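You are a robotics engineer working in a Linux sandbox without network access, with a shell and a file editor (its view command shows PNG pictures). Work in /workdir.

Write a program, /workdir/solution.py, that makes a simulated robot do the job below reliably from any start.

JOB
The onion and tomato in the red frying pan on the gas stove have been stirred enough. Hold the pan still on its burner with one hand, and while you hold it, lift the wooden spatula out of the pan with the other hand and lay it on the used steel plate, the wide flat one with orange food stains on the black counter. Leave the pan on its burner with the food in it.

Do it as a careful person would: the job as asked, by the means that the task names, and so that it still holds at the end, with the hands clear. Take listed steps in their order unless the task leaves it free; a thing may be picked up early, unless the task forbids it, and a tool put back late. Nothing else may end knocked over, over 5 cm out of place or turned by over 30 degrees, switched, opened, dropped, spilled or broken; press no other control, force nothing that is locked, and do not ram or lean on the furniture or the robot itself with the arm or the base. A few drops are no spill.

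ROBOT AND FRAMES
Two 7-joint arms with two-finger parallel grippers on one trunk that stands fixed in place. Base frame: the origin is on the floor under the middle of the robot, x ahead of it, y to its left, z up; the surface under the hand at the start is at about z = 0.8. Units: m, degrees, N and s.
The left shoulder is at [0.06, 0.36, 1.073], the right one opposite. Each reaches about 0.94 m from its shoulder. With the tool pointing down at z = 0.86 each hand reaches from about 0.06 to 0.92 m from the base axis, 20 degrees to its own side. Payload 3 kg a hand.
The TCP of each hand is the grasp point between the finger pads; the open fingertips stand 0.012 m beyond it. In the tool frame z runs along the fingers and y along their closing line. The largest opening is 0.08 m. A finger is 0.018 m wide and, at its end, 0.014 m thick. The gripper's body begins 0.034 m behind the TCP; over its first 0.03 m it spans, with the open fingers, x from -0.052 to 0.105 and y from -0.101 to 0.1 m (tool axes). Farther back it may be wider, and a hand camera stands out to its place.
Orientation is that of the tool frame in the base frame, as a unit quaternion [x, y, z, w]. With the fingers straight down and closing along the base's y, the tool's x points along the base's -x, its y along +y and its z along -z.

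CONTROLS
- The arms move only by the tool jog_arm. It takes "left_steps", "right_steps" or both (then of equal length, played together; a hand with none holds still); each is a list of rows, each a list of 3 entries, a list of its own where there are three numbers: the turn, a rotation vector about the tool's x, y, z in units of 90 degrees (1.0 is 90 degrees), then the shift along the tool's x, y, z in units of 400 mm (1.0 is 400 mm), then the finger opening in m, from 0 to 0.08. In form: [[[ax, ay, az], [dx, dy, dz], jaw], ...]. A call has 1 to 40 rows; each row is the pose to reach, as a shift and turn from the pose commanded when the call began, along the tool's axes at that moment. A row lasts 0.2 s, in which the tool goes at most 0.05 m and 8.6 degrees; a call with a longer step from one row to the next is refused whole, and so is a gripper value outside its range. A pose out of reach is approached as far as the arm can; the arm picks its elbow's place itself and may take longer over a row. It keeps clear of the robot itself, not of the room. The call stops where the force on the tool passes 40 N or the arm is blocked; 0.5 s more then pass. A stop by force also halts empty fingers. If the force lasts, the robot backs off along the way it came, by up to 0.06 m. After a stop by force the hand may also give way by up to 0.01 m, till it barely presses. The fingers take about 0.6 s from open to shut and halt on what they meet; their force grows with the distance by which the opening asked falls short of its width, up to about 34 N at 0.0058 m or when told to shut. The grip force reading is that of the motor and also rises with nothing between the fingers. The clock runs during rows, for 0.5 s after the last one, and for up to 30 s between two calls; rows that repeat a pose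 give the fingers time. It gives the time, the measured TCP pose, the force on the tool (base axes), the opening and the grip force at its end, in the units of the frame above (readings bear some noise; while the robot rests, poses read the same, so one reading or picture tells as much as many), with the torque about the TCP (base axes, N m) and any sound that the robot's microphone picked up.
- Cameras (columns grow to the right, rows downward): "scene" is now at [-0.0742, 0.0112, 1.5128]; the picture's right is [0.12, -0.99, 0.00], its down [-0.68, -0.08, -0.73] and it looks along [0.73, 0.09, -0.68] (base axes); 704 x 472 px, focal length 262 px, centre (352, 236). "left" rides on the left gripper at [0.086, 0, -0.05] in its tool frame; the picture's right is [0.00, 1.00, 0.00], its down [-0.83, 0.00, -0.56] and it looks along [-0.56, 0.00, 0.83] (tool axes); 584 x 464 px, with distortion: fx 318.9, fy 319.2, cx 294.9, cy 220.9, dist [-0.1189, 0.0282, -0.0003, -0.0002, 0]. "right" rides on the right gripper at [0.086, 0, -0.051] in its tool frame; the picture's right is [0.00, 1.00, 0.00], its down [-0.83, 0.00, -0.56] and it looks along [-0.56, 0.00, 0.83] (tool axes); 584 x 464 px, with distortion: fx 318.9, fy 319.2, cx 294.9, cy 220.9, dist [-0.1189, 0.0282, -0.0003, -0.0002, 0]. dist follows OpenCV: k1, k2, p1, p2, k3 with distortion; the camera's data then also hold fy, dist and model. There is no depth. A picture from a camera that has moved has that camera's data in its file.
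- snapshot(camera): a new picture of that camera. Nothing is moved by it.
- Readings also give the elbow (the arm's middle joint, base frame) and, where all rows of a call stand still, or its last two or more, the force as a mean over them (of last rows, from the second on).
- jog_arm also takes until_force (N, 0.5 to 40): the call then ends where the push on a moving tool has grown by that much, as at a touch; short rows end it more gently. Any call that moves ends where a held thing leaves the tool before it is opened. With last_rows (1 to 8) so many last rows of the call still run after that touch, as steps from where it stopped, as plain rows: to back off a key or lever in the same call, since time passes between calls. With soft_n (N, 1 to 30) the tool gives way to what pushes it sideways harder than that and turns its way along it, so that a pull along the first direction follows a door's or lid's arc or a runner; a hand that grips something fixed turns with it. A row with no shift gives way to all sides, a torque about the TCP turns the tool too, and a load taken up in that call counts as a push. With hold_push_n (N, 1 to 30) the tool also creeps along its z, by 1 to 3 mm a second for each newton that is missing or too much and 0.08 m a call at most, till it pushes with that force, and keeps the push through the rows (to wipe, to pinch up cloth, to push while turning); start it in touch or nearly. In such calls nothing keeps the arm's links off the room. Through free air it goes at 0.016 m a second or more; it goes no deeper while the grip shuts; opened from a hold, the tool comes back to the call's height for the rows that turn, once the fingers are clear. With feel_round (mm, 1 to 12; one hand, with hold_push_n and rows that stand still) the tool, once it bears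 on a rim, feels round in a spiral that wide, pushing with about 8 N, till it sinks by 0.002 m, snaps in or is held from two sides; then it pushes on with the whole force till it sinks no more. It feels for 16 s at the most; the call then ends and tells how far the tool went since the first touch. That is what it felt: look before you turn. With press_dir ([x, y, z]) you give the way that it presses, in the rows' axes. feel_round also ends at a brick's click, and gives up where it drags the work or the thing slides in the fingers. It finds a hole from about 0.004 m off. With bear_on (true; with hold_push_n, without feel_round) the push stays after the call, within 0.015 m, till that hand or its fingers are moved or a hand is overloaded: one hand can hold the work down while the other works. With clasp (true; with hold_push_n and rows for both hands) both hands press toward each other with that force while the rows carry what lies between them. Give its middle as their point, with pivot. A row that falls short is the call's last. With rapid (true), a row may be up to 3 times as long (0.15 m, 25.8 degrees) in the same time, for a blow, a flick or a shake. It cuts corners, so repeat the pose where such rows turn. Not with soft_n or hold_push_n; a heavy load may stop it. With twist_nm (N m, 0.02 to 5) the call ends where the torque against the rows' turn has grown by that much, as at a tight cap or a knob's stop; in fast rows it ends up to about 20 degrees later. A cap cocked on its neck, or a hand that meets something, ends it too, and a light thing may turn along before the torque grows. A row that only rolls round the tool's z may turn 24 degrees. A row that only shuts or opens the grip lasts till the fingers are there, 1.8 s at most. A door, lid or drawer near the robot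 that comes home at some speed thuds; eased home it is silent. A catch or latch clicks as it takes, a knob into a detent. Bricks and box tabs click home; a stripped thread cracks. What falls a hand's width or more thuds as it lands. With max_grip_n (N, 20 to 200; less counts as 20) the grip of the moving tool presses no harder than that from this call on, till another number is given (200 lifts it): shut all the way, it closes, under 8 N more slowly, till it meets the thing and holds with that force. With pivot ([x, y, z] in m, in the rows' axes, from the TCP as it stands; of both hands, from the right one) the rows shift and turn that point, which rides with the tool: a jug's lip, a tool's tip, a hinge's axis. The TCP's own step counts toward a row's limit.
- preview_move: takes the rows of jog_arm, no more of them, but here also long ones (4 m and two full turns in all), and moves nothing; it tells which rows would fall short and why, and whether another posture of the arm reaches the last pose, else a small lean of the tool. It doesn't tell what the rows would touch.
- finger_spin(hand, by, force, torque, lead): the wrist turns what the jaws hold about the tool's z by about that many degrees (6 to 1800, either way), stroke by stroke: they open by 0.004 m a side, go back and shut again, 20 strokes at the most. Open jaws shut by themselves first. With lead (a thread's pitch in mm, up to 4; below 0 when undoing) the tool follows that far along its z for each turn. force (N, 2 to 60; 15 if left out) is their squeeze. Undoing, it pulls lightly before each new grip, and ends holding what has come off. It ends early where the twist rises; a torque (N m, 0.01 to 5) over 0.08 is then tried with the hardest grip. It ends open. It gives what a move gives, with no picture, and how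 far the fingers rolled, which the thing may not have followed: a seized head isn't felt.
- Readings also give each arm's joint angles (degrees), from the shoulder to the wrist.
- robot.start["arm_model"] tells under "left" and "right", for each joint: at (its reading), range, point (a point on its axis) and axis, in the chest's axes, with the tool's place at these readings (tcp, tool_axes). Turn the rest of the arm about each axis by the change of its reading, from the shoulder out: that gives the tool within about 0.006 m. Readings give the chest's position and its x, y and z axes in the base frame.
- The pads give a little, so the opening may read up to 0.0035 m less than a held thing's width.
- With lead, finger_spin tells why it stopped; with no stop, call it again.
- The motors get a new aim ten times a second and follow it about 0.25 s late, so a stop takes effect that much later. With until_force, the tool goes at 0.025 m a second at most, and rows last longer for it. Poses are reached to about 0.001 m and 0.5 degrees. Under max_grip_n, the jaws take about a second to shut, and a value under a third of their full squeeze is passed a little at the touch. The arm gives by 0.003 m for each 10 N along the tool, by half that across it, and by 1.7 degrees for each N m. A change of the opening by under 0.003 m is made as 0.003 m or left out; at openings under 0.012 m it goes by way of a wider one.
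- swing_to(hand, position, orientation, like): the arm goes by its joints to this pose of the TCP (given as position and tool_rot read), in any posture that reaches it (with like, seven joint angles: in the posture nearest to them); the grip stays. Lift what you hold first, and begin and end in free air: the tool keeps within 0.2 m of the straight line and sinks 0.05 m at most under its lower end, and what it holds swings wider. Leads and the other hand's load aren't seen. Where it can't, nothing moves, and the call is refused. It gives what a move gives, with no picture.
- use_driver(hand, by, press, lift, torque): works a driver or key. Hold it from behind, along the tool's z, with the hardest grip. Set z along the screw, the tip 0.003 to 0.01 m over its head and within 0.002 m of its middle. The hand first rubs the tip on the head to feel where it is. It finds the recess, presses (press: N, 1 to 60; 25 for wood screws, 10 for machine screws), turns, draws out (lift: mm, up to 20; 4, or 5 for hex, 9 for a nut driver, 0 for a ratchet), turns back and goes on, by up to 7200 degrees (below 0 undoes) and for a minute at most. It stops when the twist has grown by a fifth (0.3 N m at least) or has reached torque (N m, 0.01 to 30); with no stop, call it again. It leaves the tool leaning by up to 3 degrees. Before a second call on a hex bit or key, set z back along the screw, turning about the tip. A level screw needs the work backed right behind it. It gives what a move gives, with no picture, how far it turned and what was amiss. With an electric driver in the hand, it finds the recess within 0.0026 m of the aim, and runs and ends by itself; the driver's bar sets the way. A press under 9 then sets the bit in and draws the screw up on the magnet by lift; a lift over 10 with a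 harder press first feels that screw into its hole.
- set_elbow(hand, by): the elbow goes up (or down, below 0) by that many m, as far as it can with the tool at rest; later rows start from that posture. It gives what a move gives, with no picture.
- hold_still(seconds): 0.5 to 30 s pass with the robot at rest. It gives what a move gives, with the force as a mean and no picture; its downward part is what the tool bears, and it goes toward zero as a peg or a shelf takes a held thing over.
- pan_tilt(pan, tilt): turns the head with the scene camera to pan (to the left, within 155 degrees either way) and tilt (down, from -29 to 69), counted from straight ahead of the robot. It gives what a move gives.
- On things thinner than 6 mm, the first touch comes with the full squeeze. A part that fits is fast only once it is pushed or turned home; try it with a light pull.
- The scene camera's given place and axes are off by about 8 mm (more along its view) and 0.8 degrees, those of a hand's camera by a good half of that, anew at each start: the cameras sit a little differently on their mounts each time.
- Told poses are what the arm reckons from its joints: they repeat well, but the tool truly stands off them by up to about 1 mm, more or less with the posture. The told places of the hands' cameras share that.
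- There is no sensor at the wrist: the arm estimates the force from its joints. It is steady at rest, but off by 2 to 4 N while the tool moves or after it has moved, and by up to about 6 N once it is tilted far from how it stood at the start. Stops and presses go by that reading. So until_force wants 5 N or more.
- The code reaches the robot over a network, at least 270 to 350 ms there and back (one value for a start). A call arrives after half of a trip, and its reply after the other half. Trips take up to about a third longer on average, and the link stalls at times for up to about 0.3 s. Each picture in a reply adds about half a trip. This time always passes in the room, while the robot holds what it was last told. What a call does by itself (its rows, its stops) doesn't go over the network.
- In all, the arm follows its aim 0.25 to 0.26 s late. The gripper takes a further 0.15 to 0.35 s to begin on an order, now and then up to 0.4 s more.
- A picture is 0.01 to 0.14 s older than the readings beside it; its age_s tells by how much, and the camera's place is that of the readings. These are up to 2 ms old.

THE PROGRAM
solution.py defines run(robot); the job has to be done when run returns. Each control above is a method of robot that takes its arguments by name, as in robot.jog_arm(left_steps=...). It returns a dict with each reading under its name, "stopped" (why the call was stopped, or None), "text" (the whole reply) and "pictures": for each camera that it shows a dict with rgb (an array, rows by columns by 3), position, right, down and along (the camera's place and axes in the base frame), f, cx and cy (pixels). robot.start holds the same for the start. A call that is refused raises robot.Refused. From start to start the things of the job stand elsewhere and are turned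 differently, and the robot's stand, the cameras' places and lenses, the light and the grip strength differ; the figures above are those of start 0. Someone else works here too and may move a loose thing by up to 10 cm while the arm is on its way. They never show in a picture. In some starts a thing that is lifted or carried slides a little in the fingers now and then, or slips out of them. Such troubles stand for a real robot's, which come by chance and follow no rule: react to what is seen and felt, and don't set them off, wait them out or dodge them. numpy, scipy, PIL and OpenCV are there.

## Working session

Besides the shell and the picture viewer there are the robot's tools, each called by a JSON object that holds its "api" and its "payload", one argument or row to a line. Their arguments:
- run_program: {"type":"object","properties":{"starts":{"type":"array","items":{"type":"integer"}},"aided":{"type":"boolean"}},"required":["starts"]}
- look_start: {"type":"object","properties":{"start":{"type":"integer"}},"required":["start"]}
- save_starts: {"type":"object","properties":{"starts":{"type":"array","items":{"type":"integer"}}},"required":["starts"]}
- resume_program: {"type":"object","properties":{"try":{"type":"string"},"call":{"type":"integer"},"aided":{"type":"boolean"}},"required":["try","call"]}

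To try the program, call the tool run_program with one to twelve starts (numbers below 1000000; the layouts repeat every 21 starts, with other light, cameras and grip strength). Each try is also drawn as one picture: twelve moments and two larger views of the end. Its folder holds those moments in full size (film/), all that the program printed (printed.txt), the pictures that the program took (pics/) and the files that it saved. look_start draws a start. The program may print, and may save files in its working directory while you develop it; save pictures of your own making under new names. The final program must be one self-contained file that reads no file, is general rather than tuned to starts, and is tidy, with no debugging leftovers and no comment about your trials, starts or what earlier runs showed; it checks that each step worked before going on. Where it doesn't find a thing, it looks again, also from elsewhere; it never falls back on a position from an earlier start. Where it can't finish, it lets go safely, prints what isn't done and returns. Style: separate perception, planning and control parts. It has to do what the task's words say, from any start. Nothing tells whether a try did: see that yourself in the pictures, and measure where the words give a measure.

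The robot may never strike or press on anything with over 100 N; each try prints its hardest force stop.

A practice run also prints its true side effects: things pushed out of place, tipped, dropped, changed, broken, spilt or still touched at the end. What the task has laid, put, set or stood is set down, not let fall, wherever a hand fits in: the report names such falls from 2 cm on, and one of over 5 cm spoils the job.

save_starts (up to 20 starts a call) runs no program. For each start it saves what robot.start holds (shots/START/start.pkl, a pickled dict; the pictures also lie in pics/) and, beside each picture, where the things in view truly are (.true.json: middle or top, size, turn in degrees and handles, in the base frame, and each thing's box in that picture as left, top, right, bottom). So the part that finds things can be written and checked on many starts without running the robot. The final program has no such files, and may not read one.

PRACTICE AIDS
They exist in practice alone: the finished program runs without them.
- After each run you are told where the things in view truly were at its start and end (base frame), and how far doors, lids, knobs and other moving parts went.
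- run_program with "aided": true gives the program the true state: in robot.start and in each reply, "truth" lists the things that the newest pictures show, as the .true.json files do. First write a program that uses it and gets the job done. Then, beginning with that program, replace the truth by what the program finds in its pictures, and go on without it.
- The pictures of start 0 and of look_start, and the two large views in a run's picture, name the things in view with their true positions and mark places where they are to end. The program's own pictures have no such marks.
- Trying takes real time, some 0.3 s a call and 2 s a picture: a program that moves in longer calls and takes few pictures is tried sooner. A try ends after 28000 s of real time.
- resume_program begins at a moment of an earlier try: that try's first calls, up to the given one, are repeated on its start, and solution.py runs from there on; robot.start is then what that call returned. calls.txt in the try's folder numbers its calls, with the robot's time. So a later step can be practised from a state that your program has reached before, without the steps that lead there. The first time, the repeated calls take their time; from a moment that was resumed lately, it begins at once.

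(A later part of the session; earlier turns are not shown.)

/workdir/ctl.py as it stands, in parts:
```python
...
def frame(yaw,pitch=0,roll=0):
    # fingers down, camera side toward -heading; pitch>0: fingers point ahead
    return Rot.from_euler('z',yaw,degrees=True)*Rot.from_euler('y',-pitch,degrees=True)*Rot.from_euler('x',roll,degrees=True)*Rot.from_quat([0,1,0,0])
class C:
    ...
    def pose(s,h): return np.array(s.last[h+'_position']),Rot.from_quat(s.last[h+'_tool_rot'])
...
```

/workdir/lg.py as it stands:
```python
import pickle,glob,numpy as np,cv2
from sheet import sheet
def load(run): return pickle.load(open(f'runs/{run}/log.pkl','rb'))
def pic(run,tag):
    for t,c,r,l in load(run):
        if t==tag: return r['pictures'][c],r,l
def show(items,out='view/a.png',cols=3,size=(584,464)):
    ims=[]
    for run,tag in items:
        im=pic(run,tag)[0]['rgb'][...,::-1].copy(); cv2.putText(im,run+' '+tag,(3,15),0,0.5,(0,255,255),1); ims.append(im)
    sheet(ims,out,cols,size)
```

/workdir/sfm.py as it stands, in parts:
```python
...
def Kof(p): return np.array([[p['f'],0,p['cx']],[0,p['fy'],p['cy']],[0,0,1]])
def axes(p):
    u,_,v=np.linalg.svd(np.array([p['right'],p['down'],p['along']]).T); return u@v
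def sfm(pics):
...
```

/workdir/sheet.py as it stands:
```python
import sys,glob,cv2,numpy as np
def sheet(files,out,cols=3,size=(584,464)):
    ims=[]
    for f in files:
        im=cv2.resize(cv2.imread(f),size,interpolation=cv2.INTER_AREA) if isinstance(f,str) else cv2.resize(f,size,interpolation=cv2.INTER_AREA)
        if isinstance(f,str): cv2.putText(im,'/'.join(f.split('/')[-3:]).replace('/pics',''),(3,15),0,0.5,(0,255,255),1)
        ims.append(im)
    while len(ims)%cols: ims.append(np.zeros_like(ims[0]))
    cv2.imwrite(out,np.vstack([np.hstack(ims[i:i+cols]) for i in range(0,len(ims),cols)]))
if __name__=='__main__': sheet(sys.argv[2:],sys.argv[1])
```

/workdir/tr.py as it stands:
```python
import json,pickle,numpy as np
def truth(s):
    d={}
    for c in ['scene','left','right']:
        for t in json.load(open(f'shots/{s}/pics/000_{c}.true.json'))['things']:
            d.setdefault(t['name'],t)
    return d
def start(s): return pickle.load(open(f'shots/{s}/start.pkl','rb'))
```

```bash
cd /workdir; cat > dev.py <<'E'
from lg import *
from scipy.spatial.transform import Rotation as Rot
from sfm import axes,Kof
M=pickle.load(open('mounts.pkl','rb'))
def hd(a): return np.array([np.cos(np.radians(a)),np.sin(np.radians(a)),0])
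def proj(p,x,P):
    A=axes(p); c=p['position']+A@x[:3]; A=A@Rot.from_rotvec(x[3:]).as_matrix()
    X=(P.reshape(-1,3)-c)@A
    return cv2.projectPoints(X,np.zeros(3),np.zeros(3),Kof(p),p['dist'])[0].reshape(P.shape[:-1]+(2,)).astype(np.float32)
def tru(r,n): return [t for t in r['truth'] if t['name']==n][0]
def rect(run,tag,h,o,u,v,su,sv,k=4000):
    p=pic(run,tag)[0]
    a=np.arange(su[0]*k,su[1]*k)/k; b=np.arange(sv[0]*k,sv[1]*k)/k
    P=o+a[None,:,None]*u+b[:,None,None]*v
    im=cv2.remap(p['rgb'][...,::-1].copy(),proj(p,M[run,h],P),None,cv2.INTER_CUBIC)
    im=(255*(im/255.)**0.65).astype(np.uint8)
    for t in np.arange(np.ceil(su[0]*100),su[1]*100):
        for w in np.arange(np.ceil(sv[0]*100),sv[1]*100):
            cv2.circle(im,(int(round((t/100-su[0])*k)),int(round((w/100-sv[0])*k))),2 if t%5==0 and w%5==0 else 1,(0,255,255) if t%5==0 else (255,255,0),-1)
    return im
E
python3 - <<'E'
from dev import *
Z=np.array([0,0,1.]); ims=[]
for run,tag,h in [('006_start13','E1','right'),('006_start13','R2','right'),('006_start13','L1','left')]:
    s=tru(pic(run,tag)[1],'wooden spatula'); c=np.array(s['centre']); t=np.radians(s['tilt']); u=hd(s['yaw'])*np.cos(t)-Z*np.sin(t); print(s)
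    ims.append(rect(run,tag,h,c,u,hd(s['yaw']+90),(-0.15,0.17),(-0.035,0.035)))
run='006_start13'
for tag in['L1','L3']:
    ims.append(rect(run,tag,'left',np.array([0.876,0.054,1.0]),hd(155),hd(245),(0.0,0.32),(-0.035,0.035)))
cv2.imwrite('view/a.png',np.vstack(ims))
# side views of handle and spatula
p,r,l=pic('006_start13','R1')
ims=[rect(run,t,'right',np.array([0.876,0.054,1.0]),hd(155),-Z,(0.0,0.32),(-0.04,0.05)) for t in['R2','R3']]
s=tru(pic(run,'L3')[1],'wooden spatula'); c=np.array(s['centre']); t=np.radians(s['tilt']); u=hd(s['yaw'])*np.cos(t)-Z*np.sin(t)
ims+=[rect(run,t,'left',c,u,np.cross(hd(s['yaw']+90),u),(-0.15,0.17),(-0.03,0.03)) for t in['L3','L4']]
cv2.imwrite('view/b.png',np.vstack(ims))
E
```

```text
{'name': 'wooden spatula', 'centre': [0.449, 0.12, 0.819], 'size': [0.262, 0.047, 0.008], 'yaw': 60.0, 'tilt': 5, 'foot_top_z': [0.804, 0.835], 'handles': [[0.417, 0.065, 0.825]]}
{'name': 'wooden spatula', 'centre': [0.774, 0.04, 0.995], 'size': [0.262, 0.047, 0.008], 'yaw': 39.0, 'tilt': 19, 'foot_top_z': [0.949, 1.041], 'handles': [[0.727, 0.002, 1.014]]}
{'name': 'wooden spatula', 'centre': [0.774, 0.039, 0.995], 'size': [0.262, 0.047, 0.008], 'yaw': 39.0, 'tilt': 19, 'foot_top_z': [0.949, 1.04], 'handles': [[0.727, 0.001, 1.014]]}
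```

View /workdir/view/a.png

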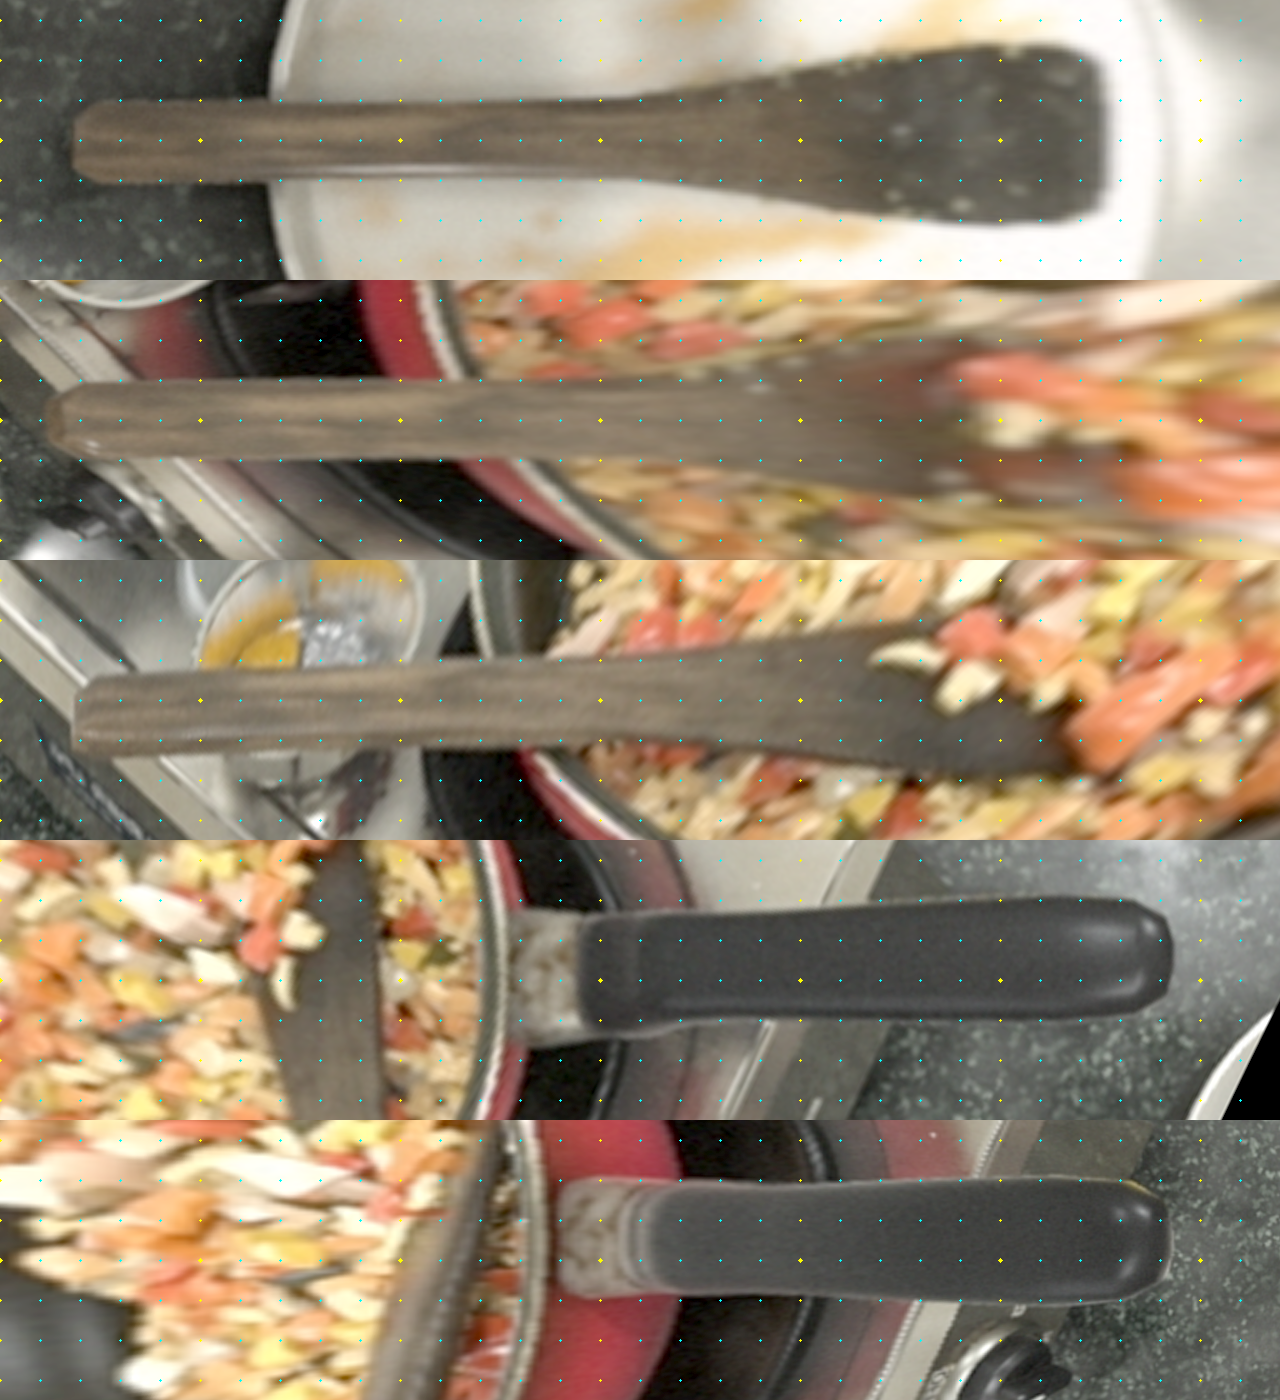

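View /workdir/view/b.png

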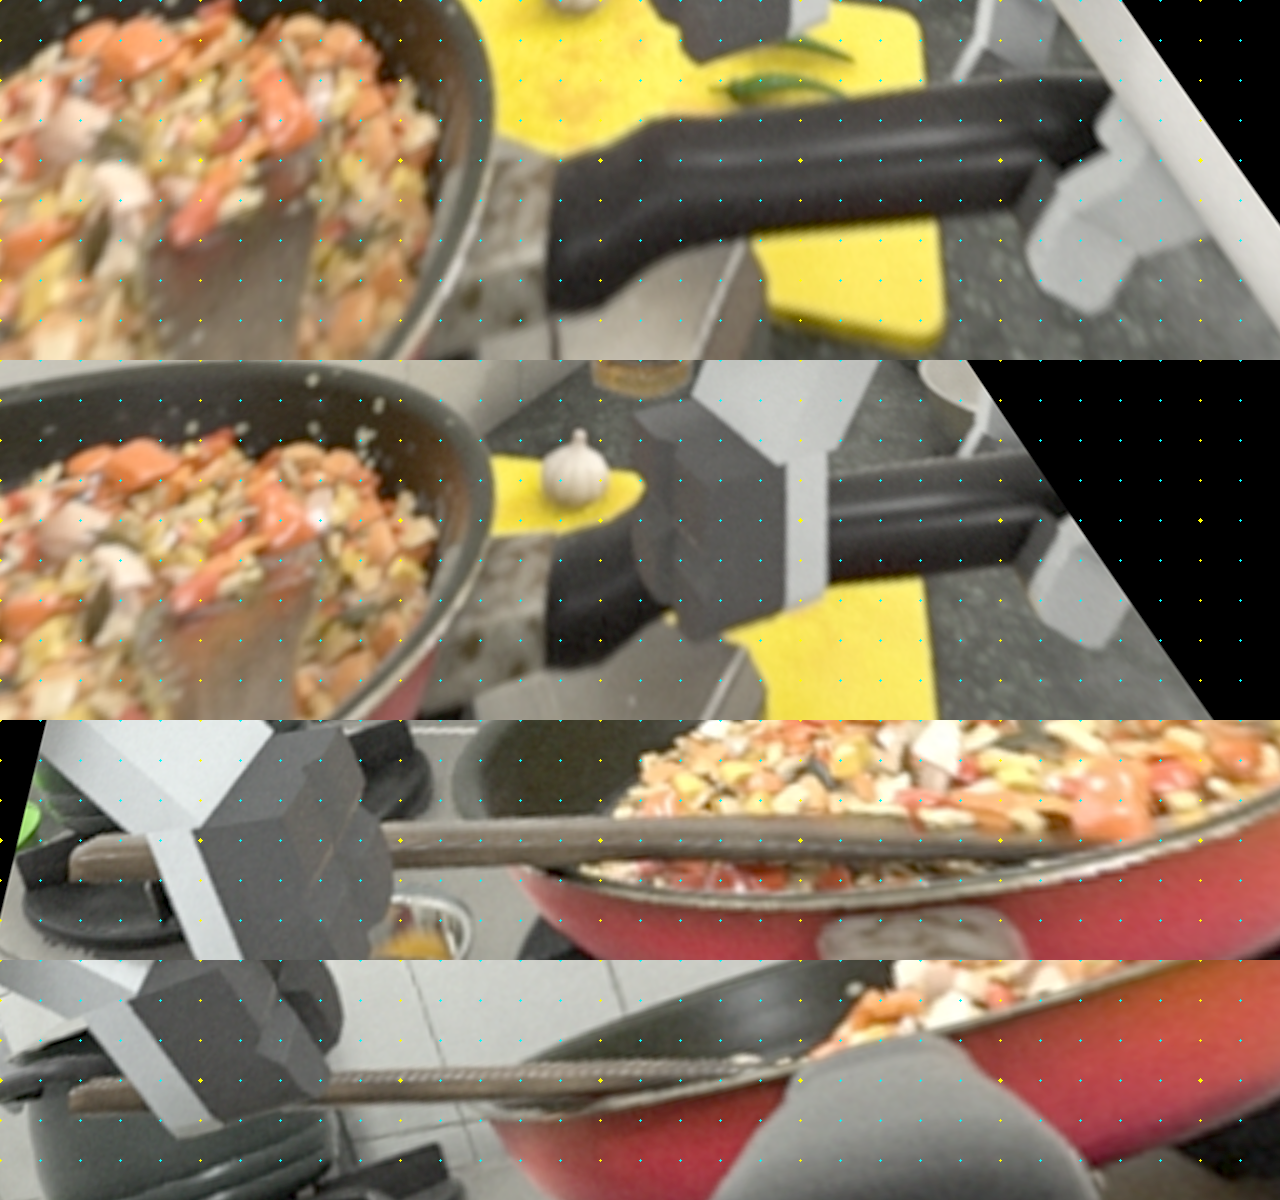

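```bash
cd /workdir; cat > t1.py <<'E'
from dev import *
from sfm import sfm
for run in ['006_start2','006_start7','006_start13','006_start19']:
    L=load(run)
    for h,sets in(('left',['start L1 L2 L3','start L1 L2 L4','start L1 L2 L3 L4']),('right',['start R1 R2 R3','start R1 R2 R3 P2'])):
        for tags in sets:
            pics=[e[2]['pictures'][h] for e in L if e[0] in tags.split()]
            x,*r=sfm(pics); d=x-M[run,h]; print(run,h,tags,(d[:3]*1000).round(1),np.degrees(d[3:]).round(2),np.round(r,4).tolist())
# finger check
ims=[]
for run in ['006_start2','006_start7','006_start13','006_start19']:
  for h,tag in(('left','L2'),('right','R1')):
    p,r,l=pic(run,tag); R=Rot.from_quat(l[h+'_tool_rot']).as_matrix(); o=np.array(l[h+'_position'])+R@[0.009,0,0]
    ims.append(np.hstack([rect(run,tag,h,o,s*R[:,1],-R[:,2],(0.03,0.06),(-0.018,0.012),k=7000) for s in(-1,1)]))
cv2.imwrite('view/a.png',np.vstack([np.hstack(ims[i:i+4]) for i in(0,4)]))
E
python3 t1.py
```

```text
006_start2 left start L1 L2 L3 [ 0.1 -2.3  4.2] [-0.05 -0.07 -0.23] [0.172, 1697.0, 0.7963, 1350.0]
006_start2 left start L1 L2 L4 [-0.  -0.6  1.4] [-0.01 -0.05 -0.22] [0.2104, 1010.0, 0.799, 707.0]
006_start2 left start L1 L2 L3 L4 [ 0.  -0.   1.4] [ 0.03 -0.05 -0.14] [0.1846, 2375.0, 0.7994, 1879.0]
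006_start2 right start R1 R2 R3 [2.9 0.9 1. ] [ 0.21 -0.06  0.02] [0.103, 3089.0, 0.7962, 2535.0]
006_start2 right start R1 R2 R3 P2 [ 1.7  7.2 -7.5] [ 0.29 -0.04  0.09] [0.1092, 3186.0, 0.8068, 2495.0]
006_start7 left start L1 L2 L3 [ 1.8 -1.  -1.9] [-0.25 -0.06  0.12] [0.1799, 2064.0, 0.8008, 1617.0]
006_start7 left start L1 L2 L4 [1.5 0.2 0.6] [-0.03 -0.1  -0.04] [0.2207, 1356.0, 0.7995, 980.0]
006_start7 left start L1 L2 L3 L4 [ 1.2 -0.3  0.6] [-0.08 -0.09 -0.04] [0.1784, 2878.0, 0.7998, 2302.0]
006_start7 right start R1 R2 R3 [ 0.9 -6.1 10.4] [ 0.22 -0.18  0.13] [0.1708, 1997.0, 0.7886, 1209.0]
006_start7 right start R1 R2 R3 P2 [ 0.9 -5.7  9.8] [ 0.22 -0.18  0.13] [0.184, 2108.0, 0.7892, 1246.0]
006_start13 left start L1 L2 L3 [0.7 1.8 0.2] [ 0.09 -0.12 -0.08] [0.1507, 1954.0, 0.8012, 1621.0]
006_start13 left start L1 L2 L4 [0.1 0.2 0.5] [ 0.01 -0.01 -0.01] [0.1773, 1188.0, 0.8, 944.0]
006_start13 left start L1 L2 L3 L4 [ 0.2 -0.   0.5] [-0.01 -0.02 -0.06] [0.1589, 2952.0, 0.7999, 2481.0]
006_start13 right start R1 R2 R3 [ 0.8 -0.2  2. ] [ 0.17 -0.08  0.02] [0.1474, 2076.0, 0.7976, 1492.0]
006_start13 right start R1 R2 R3 P2 [ 0.9  5.  -5.7] [ 0.16 -0.08  0.01] [0.16, 2205.0, 0.8067, 1453.0]
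006_start19 left start L1 L2 L3 [-0.6 -1.1  3.1] [ 0.15 -0.02  0.04] [0.1418, 2791.0, 0.7967, 2356.0]
006_start19 left start L1 L2 L4 [-0.7 -0.9  0.1] [-0.03  0.08 -0.07] [0.1613, 1885.0, 0.7996, 1440.0]
006_start19 left start L1 L2 L3 L4 [-1.3  1.9  0.4] [0.29 0.03 0.07] [0.1744, 3819.0, 0.8007, 3183.0]
006_start19 right start R1 R2 R3 [ 0.2 -3.3  6.5] [-0.11  0.16 -0.24] [0.1103, 3211.0, 0.7928, 2565.0]
006_start19 right start R1 R2 R3 P2 [0.1 0.5 0.8] [-0.12  0.17 -0.24] [0.1157, 3324.0, 0.7994, 2603.0]
```

View /workdir/view/a.png

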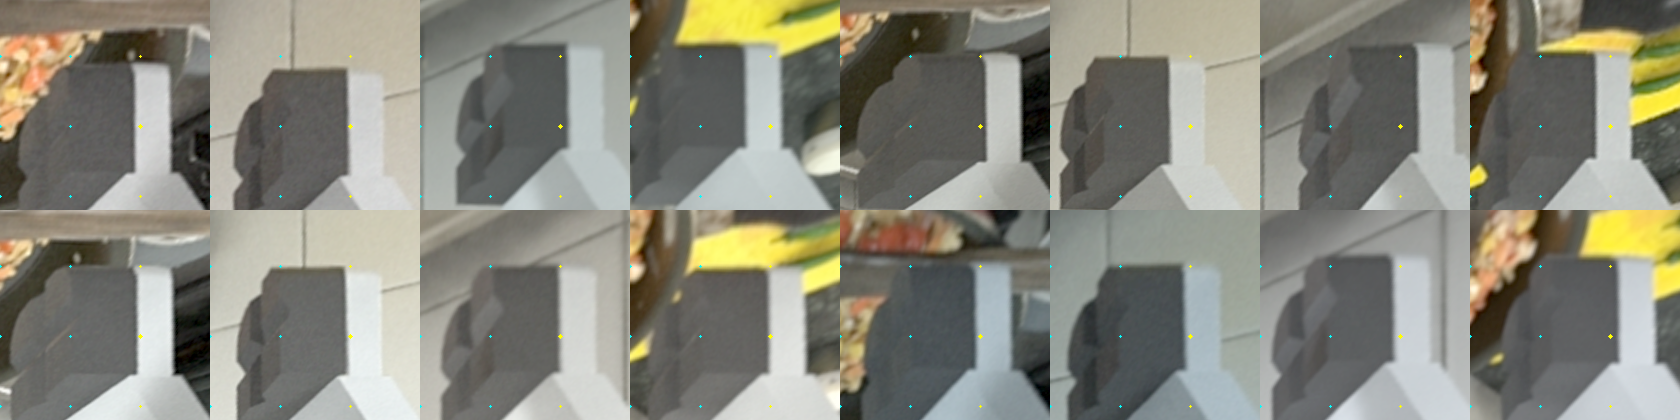

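```bash
cd /workdir; mkdir -p src; cat > src/a_base.py <<'E'
"""Hold the frying pan by its handle and move the wooden spatula to the used plate.

Perception fits outline models of the things to the pictures, planning turns the
results into hand poses, control moves the arms, and the job checks every step.
Lengths are in metres, angles in degrees, places in the base frame.
"""
from collections import namedtuple

import cv2
import numpy as np
from scipy.spatial.transform import Rotation

UP = np.array([0.0, 0.0, 1.0])
COUNTER_Z = 0.8

# Sizes of the things; their places always come from the pictures.
PAN_RADIUS = 0.117
PAN_DEPTH = 0.047
PLATE_RADIUS = 0.119
PLATE_FLOOR_Z = COUNTER_Z + 0.004
PLATE_RIM_Z = COUNTER_Z + 0.021
SPATULA_LENGTH = 0.262
SPATULA_THICKNESS = 0.008

# A bar's outline: half widths at distances from its free end, and half its thickness.
Shape = namedtuple("Shape", "stations half_widths half_thickness")
PAN_HANDLE = Shape((0.008, 0.025, 0.07, 0.12), (0.0135, 0.0155, 0.0145, 0.0135), 0.010)
PAN_HANDLE_REACH = 0.291
SPATULA = Shape((0.008, 0.05, 0.08, 0.13, 0.15, 0.19),
                (0.0103, 0.0103, 0.0098, 0.0098, 0.0113, 0.0168), SPATULA_THICKNESS / 2)


class Failure(Exception):
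    """A step of the job could not be done."""


def heading(yaw):
    """Level unit vector(s) in the direction yaw."""
    yaw = np.radians(yaw)
    return np.stack([np.cos(yaw), np.sin(yaw), np.zeros_like(yaw)], axis=-1)


def bearing(vector):
    return np.degrees(np.arctan2(vector[..., 1], vector[..., 0]))


def wrap(angle):
    return (angle + 180.0) % 360.0 - 180.0


def unit(vector):
    return vector / np.linalg.norm(vector, axis=-1, keepdims=True)


def level_distance(a, b):
    return np.linalg.norm((np.asarray(a)[..., :2] - np.asarray(b)[..., :2]), axis=-1)


def bar_axes(yaw, dip):
    """Axes along, across and square to a bar that runs toward yaw and sinks by dip."""
    dip = np.radians(dip)[..., None]
    ahead = heading(yaw)
    return (ahead * np.cos(dip) - UP * np.sin(dip), heading(yaw + 90.0),
            ahead * np.sin(dip) + UP * np.cos(dip))


class Bar:
    """A handle or shaft: its free end, and the yaw and dip at which it runs on from there."""

    def __init__(self, params):
        self.params = np.array(params, float)
        self.end, self.yaw, self.dip = self.params[:3], wrap(self.params[3]), self.params[4]
        self.along, self.across, self.normal = bar_axes(self.yaw, self.dip)

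    def at(self, distance):
        return self.end + np.multiply.outer(distance, self.along)


E
cat > src/b_view.py <<'E'
# ------------------------------------------------------------------ perception

class View:
    """One picture with its camera model and the feature images that the fits use."""

    def __init__(self, picture, mount_error=(0.0, 0.0, 0.0, 0.0)):
        """mount_error: the camera's shift along its own axes and its roll in degrees."""
        u, _, vt = np.linalg.svd(np.array([picture[k] for k in ("right", "down", "along")]).T)
        told_axes = u @ vt
        self.origin = np.asarray(picture["position"]) + told_axes @ mount_error[:3]
        self.axes = told_axes @ Rotation.from_euler("z", mount_error[3], degrees=True).as_matrix()
        self.focal = np.array([picture["f"], picture.get("fy", picture["f"])], np.float32)
        self.centre = np.array([picture["cx"], picture["cy"]], np.float32)
        self.dist = np.asarray(picture.get("dist", np.zeros(5)), np.float32)

        colour = cv2.GaussianBlur(picture["rgb"].astype(np.float32), (0, 0), 0.8)
        colour *= 60.0 / np.percentile(colour.mean(axis=2), 30)
        log = np.log(colour + 10.0)
        red, green, blue = (log[..., k] - log[..., 1] for k in range(3))
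        self.light = np.log(colour.mean(axis=2) + 10.0)
        self.redness = red - np.median(red)
        self.yellowness = np.median(blue) - blue

    def pixels(self, local):
        """Pixels of points given in the camera's axes; far outside where they are not in view."""
        depth = np.maximum(local[..., 2], 1e-4)
        x, y = local[..., 0] / depth, local[..., 1] / depth
        r2 = np.minimum(x * x + y * y, 4.0)
        k1, k2, p1, p2, k3 = self.dist
        radial = 1 + r2 * (k1 + r2 * (k2 + r2 * k3))
        bent = np.stack([x * radial + 2 * p1 * x * y + p2 * (r2 + 2 * x * x),
                         y * radial + 2 * p2 * x * y + p1 * (r2 + 2 * y * y)], axis=-1)
        bent[r2 >= 4.0] = 9.0
        return (bent * self.focal + self.centre).astype(np.float32)

    def project(self, points):
        return self.pixels((points - self.origin).astype(np.float32) @ self.axes.astype(np.float32))

    def rays(self, pixels):
        matrix = np.array([[self.focal[0], 0, self.centre[0]], [0, self.focal[1], self.centre[1]], [0, 0, 1]])
        flat = cv2.undistortPoints(np.asarray(pixels, float).reshape(-1, 1, 2), matrix, self.dist)[:, 0]
        return np.c_[flat, np.ones(len(flat))] @ self.axes.T

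    def on_level(self, pixels, height):
        """Where the pixels' rays come down to the given height(s)."""
        rays = self.rays(pixels)
        return self.origin + rays * ((height - self.origin[2]) / np.minimum(rays[:, 2], -1e-3))[:, None]

    def pixel_size(self, points):
        return np.linalg.norm(points - self.origin, axis=-1, keepdims=True) / self.focal[0]

    def sample(self, image, points):
        return read_pixels(image, self.project(points))


def read_pixels(image, pixels):
    """Interpolated image values, NaN outside the picture."""
    rows = pixels.reshape(pixels.shape[0], -1, 2)
    values = cv2.remap(image, rows, None, cv2.INTER_LINEAR,
                       borderMode=cv2.BORDER_CONSTANT, borderValue=(np.nan,) * 4)
    return values.reshape(pixels.shape[:-1] + image.shape[2:])


def votes(contrast, scale):
    """Contrasts as bounded votes, so that no single strong edge rules a fit."""
    return np.nan_to_num(contrast / (np.abs(contrast) + scale))


def climb(score, guess, spread, rounds=14, crowd=160):
    """Cross-entropy search for the parameters with the highest score near a guess."""
    rng = np.random.default_rng(0)
    best = mean = np.array(guess, float)
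    cover = np.diag(np.square(spread))
    for _ in range(rounds):
        tries = mean + rng.standard_normal((crowd, len(mean))) @ np.linalg.cholesky(cover).T
        tries[0], tries[1] = best, mean
        scores = score(tries)
        elite = tries[np.argsort(-scores)[:crowd // 8]]
        cover = 0.25 * cover + 0.75 * (elite - mean).T @ (elite - mean) / len(elite)
        best, mean = elite[0], elite.mean(axis=0)
    return best, float(scores.max())


def best_apart(candidates, scores, gaps, count):
    """The best candidates that differ from each other by more than gaps in some parameter."""
    chosen = []
    scores = np.array(scores, float)
    while len(chosen) < count and len(scores) and np.isfinite(scores.max()):
        chosen.append(candidates[np.argmax(scores)])
        scores[np.all(np.abs(candidates - chosen[-1]) <= gaps, axis=1)] = -np.inf
    return chosen


def calibrate_hand_camera(picture, pose, opening):
    """The camera's mount error, from the borders between the dark pads and the light fingers.

    Returns it with the strength of the match.
    """
    view = View(picture)
    border = np.vstack([np.linspace([0.009, 0, 0.0095], [0.009, 0, -0.005], 14),
                        np.linspace([0.008, 0, -0.0055], [-0.008, 0, -0.0055], 14)])

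    def match(errors, gap):
        contrast = 0.0
        roll = Rotation.from_euler("z", errors[:, 3:], degrees=True).as_matrix()
        for sign in (1, -1):
            across = np.array([0, opening / 2 + 0.0097 + sign * gap, 0])
            points = pose.place + pose.turn.apply(np.vstack([border + across, border - across]))
            local = ((points - view.origin) @ view.axes - errors[:, None, :3]) @ roll
            contrast = contrast + sign * read_pixels(view.light, view.pixels(local))
        return votes(contrast, 0.4).mean(axis=1)

    side, depth = np.arange(-0.012, 0.0121, 0.001), np.arange(-0.02, 0.0201, 0.002)
    grid = np.stack(np.meshgrid(side, side, depth, [0.0]), axis=-1).reshape(-1, 4)
    fits = [climb(lambda errors: match(errors, 0.0006), guess, [0.001, 0.001, 0.002, 0.4])
            for guess in best_apart(grid, match(grid, 0.0015), 0.003, 3)]
    return max(fits, key=lambda fit: fit[1])


E
cat > t2.py <<'E'
exec(open('src/a_base.py').read()+open('src/b_view.py').read())
from tr import *
from lg import *
import time
Pose=namedtuple('Pose','place turn')
def cal(st,h): return calibrate_hand_camera(st['pictures'][h],Pose(np.array(st[h+'_position']),Rotation.from_quat(st[h+'_tool_rot'])),st[h+'_opening'])
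M=pickle.load(open('mounts.pkl','rb'));E=[];t=time.time()
for s in range(40):
    st=start(s)
    for h in('left','right'):
        e,q=cal(st,h); E.append(np.r_[e*[1e3,1e3,1e3,1],q])
        for k in M:
            if k[0].endswith(f'start{s}') and k[1]==h: print(s,h,E[-1].round(2),'sfm',(M[k][:3]*1e3).round(1),np.degrees(M[k][3:]).round(2))
E=np.array(E);print(time.time()-t,E.mean(0),E.std(0),E.min(0),E.max(0),np.sort(E[:,4])[:6])
for run in ['006_start2','006_start7','006_start13','006_start19']:
  for h,tags in(('left','L1 L2 L3 L4'),('right','R1 R2 R3')):
    o=[]
    for tag in tags.split():
        p,r,l=pic(run,tag); e,q=cal({**l,'pictures':{h:p}},h); o.append(np.r_[e*[1e3,1e3,1e3,1],q])
    print(run,h,np.mean(o,0).round(2),np.std(o,0).round(2))
E
python3 t2.py
```

```text
0 left [ 0.76 -6.09  0.9  -0.09  0.68] sfm [ 0.4 -4.   3.1] [ 0.46 -0.12  0.01]
0 right [ 0.03 -2.59  1.53  0.17  0.67] sfm [-1.6 -2.   3.5] [-0.32  0.02  0.41]
2 left [-0.67 -3.42 -4.38 -0.01  0.67] sfm [ 0.4 -3.  -4.6] [ 0.   -0.26  0.39]
2 right [-0.14 -2.88 -5.21  0.05  0.67] sfm [-3.7 -2.4 -1. ] [ 0.5   0.46 -0.19]
7 left [ 9.03 -0.98  9.28  0.93  0.67] sfm [ 5.4 -1.1 10.8] [0.06 0.77 0.37]
7 right [  2.13   6.04 -11.93   0.22   0.68] sfm [ -1.4   4.  -10.3] [-0.63  0.44  0.23]
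13 left [ 7.09 -3.85  5.28  0.42  0.67] sfm [ 6.1 -2.7  5.7] [0.47 0.33 0.03]
13 right [-1.85  3.54 -0.55 -0.18  0.66] sfm [-1.9  2.8  0. ] [-0.05 -0.01 -0.12]
19 left [-1.58  0.65 -8.13 -0.62  0.67] sfm [-1.3  0.4 -6. ] [ 0.02 -0.05 -0.37]
19 right [ 2.42  5.08 -4.16 -0.19  0.67] sfm [ 2.4  2.1 -3. ] [-0.57  0.27 -0.34]
10.706393480300903 [ 0.40618871  0.36940066 -1.47699793 -0.02128525  0.67370171] [3.28502013 3.0533796  5.20293293 0.39314484 0.01269902] [ -9.045013    -6.08747197 -12.26710188  -1.5567383    0.63529044] [ 9.03338131  6.08759939 11.17545604  0.92626788  0.7027716 ] [0.63529044 0.64150089 0.65163821 0.65384007 0.65384305 0.65430462]
006_start2 left [-0.53 -3.29 -4.47  0.08  0.68] [0.17 0.5  0.28 0.03 0.  ]
006_start2 right [-0.11 -2.34 -4.76  0.16  0.66] [0.12 0.36 0.32 0.08 0.  ]
006_start7 left [ 9.2  -1.26  9.18  0.89  0.68] [0.07 0.2  0.28 0.07 0.01]
006_start7 right [  1.68   6.57 -11.87   0.2    0.68] [0.14 0.09 0.21 0.17 0.01]
006_start13 left [ 7.14 -3.46  5.2   0.38  0.68] [0.17 0.25 0.09 0.05 0.  ]
006_start13 right [-1.9   3.27 -1.28 -0.21  0.65] [0.38 0.15 0.37 0.11 0.01]
006_start19 left [-1.69  0.87 -7.95 -0.52  0.66] [0.15 0.13 0.31 0.1  0.01]
006_start19 right [ 1.92  4.84 -4.28 -0.27  0.66] [0.29 0.15 0.64 0.06 0.01]
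```

```bash
cd /workdir; python3 - <<'E'
s=open('src/b_view.py').read()
s=s.replace("""np.linspace([0.009, 0, 0.0095], [0.009, 0, -0.005], 14),
                        np.linspace([0.008, 0, -0.0055], [-0.008, 0, -0.0055], 14)""","""np.linspace([0.0085, 0, 0.0105], [0.0085, 0, -0.004], 14),
                        np.linspace([0.0075, 0, -0.0045], [-0.0085, 0, -0.0045], 14)""")
open('src/b_view.py','w').write(s)
E
cat > dv.py <<'E'
import glob as _g
for _f in sorted(_g.glob('src/*.py')): exec(compile(open(_f).read(),_f,'exec'))
from tr import truth as truth0, start as start0
from lg import load,show
from sheet import sheet
import pickle,time,functools
if 'Pose' not in globals(): Pose=namedtuple('Pose','place turn')
def cal(st,h): return calibrate_hand_camera(st['pictures'][h],Pose(np.array(st[h+'_position']),Rotation.from_quat(st[h+'_tool_rot'])),st[h+'_opening'])[0]
class Run:
    def __init__(s,name):
        s.name=name; s.L=load(name); st=s.L[0][2]; s.m={h:cal(st,h) for h in('left','right')}; s.m['scene']=np.zeros(4)
    def e(s,tag): return [e for e in s.L if e[0]==tag][0]
    def view(s,tag,cam=None):
        t,c,r,l=s.e(tag); c=cam or c; v=View(r['pictures'][c],s.m[c]); v.rgb=r['pictures'][c]['rgb']; return v
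    def tru(s,tag,n):
        for e in s.L[[x[0] for x in s.L].index(tag)::-1]:
            for t in e[2].get('truth',[]):
                if t['name'].endswith(n): return t
def spat_true(t):
    c=np.array(t['centre']); a=unit(c-t['handles'][0]); tilt=np.degrees(np.arcsin(-a[2])); yaw=t['yaw'] if abs(wrap(t['yaw']-bearing(a)))<90 else t['yaw']+180
    if abs(abs(tilt)-t['tilt'])<2: tilt=np.sign(tilt)*t['tilt']
    return Bar(np.r_[c-0.131*bar_axes(yaw,tilt)[0],yaw,tilt])
def pan_true(t): return np.array(t['centre'])-0.087*heading(t['yaw'])
E
python3 - <<'E'
from dv import *
ims=[]
for n in ['006_start2','006_start7','006_start13','006_start19']:
    r=Run(n)
    for tag in ['L1','R1','R2','R3','E1']:
        v=r.view(tag); b=spat_true(r.tru(tag,'spatula'))
        P=b.at(np.linspace(0.01,0.15,30))[None]+np.array([-0.005,0,0.005])[:,None,None]*b.across
        print(n,tag,[np.nanpercentile(v.sample(f,P),[10,50,90]).round(2).tolist() for f in(v.light,v.redness,v.yellowness)])
        if tag in('R2',) or (tag=='E1' and n=='006_start7'):
            ims+=[v.rgb[...,::-1].copy()]+[cv2.applyColorMap(np.clip(128+f*300,0,255).astype(np.uint8),cv2.COLORMAP_TURBO) for f in(v.redness,v.yellowness)]
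sheet(ims[:12],'view/a.png',3,(467,371))
E
```

```text
006_start2 L1 [[4.36, 4.48, 4.59], [0.12, 0.14, 0.16], [0.12, 0.15, 0.18]]
006_start2 R1 [[4.48, 4.61, 4.71], [0.13, 0.15, 0.16], [0.13, 0.15, 0.17]]
006_start2 R2 [[4.42, 4.54, 4.71], [0.12, 0.13, 0.15], [0.12, 0.14, 0.17]]
006_start2 R3 [[4.47, 4.65, 4.79], [0.1, 0.12, 0.15], [0.09, 0.11, 0.14]]
006_start2 E1 [[nan, nan, nan], [nan, nan, nan], [nan, nan, nan]]
006_start7 L1 [[4.35, 4.46, 4.56], [0.12, 0.14, 0.15], [0.12, 0.15, 0.18]]
006_start7 R1 [[4.45, 4.58, 4.67], [0.12, 0.14, 0.16], [0.13, 0.15, 0.18]]
006_start7 R2 [[4.38, 4.5, 4.62], [0.12, 0.14, 0.15], [0.12, 0.14, 0.17]]
006_start7 R3 [[4.46, 4.62, 4.74], [0.11, 0.13, 0.15], [0.1, 0.12, 0.15]]
006_start7 E1 [[4.48, 4.6, 4.81], [0.11, 0.18, 0.19], [0.07, 0.2, 0.22]]
006_start13 L1 [[4.4, 4.49, 4.61], [0.11, 0.14, 0.15], [0.11, 0.14, 0.16]]
006_start13 R1 [[4.46, 4.57, 4.66], [0.13, 0.14, 0.15], [0.13, 0.15, 0.18]]
006_start13 R2 [[4.4, 4.48, 4.61], [0.12, 0.13, 0.15], [0.12, 0.14, 0.17]]
006_start13 R3 [[4.44, 4.6, 4.71], [0.1, 0.12, 0.14], [0.09, 0.11, 0.15]]
006_start13 E1 [[4.33, 4.47, 4.54], [0.13, 0.15, 0.16], [0.09, 0.14, 0.16]]
006_start19 L1 [[4.32, 4.42, 4.55], [0.12, 0.14, 0.16], [0.12, 0.15, 0.17]]
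006_start19 R1 [[4.44, 4.53, 4.66], [0.13, 0.15, 0.16], [0.13, 0.15, 0.18]]
006_start19 R2 [[4.45, 4.56, 4.64], [0.12, 0.14, 0.15], [0.12, 0.14, 0.17]]
006_start19 R3 [[4.47, 4.62, 4.71], [0.11, 0.13, 0.15], [0.1, 0.12, 0.15]]
006_start19 E1 [[4.49, 4.61, 4.79], [0.13, 0.15, 0.17], [0.09, 0.15, 0.18]]
numpy/lib/_nanfunctions_impl.py:1406: RuntimeWarning: All-NaN slice encountered
  return _nanquantile_unchecked(
```

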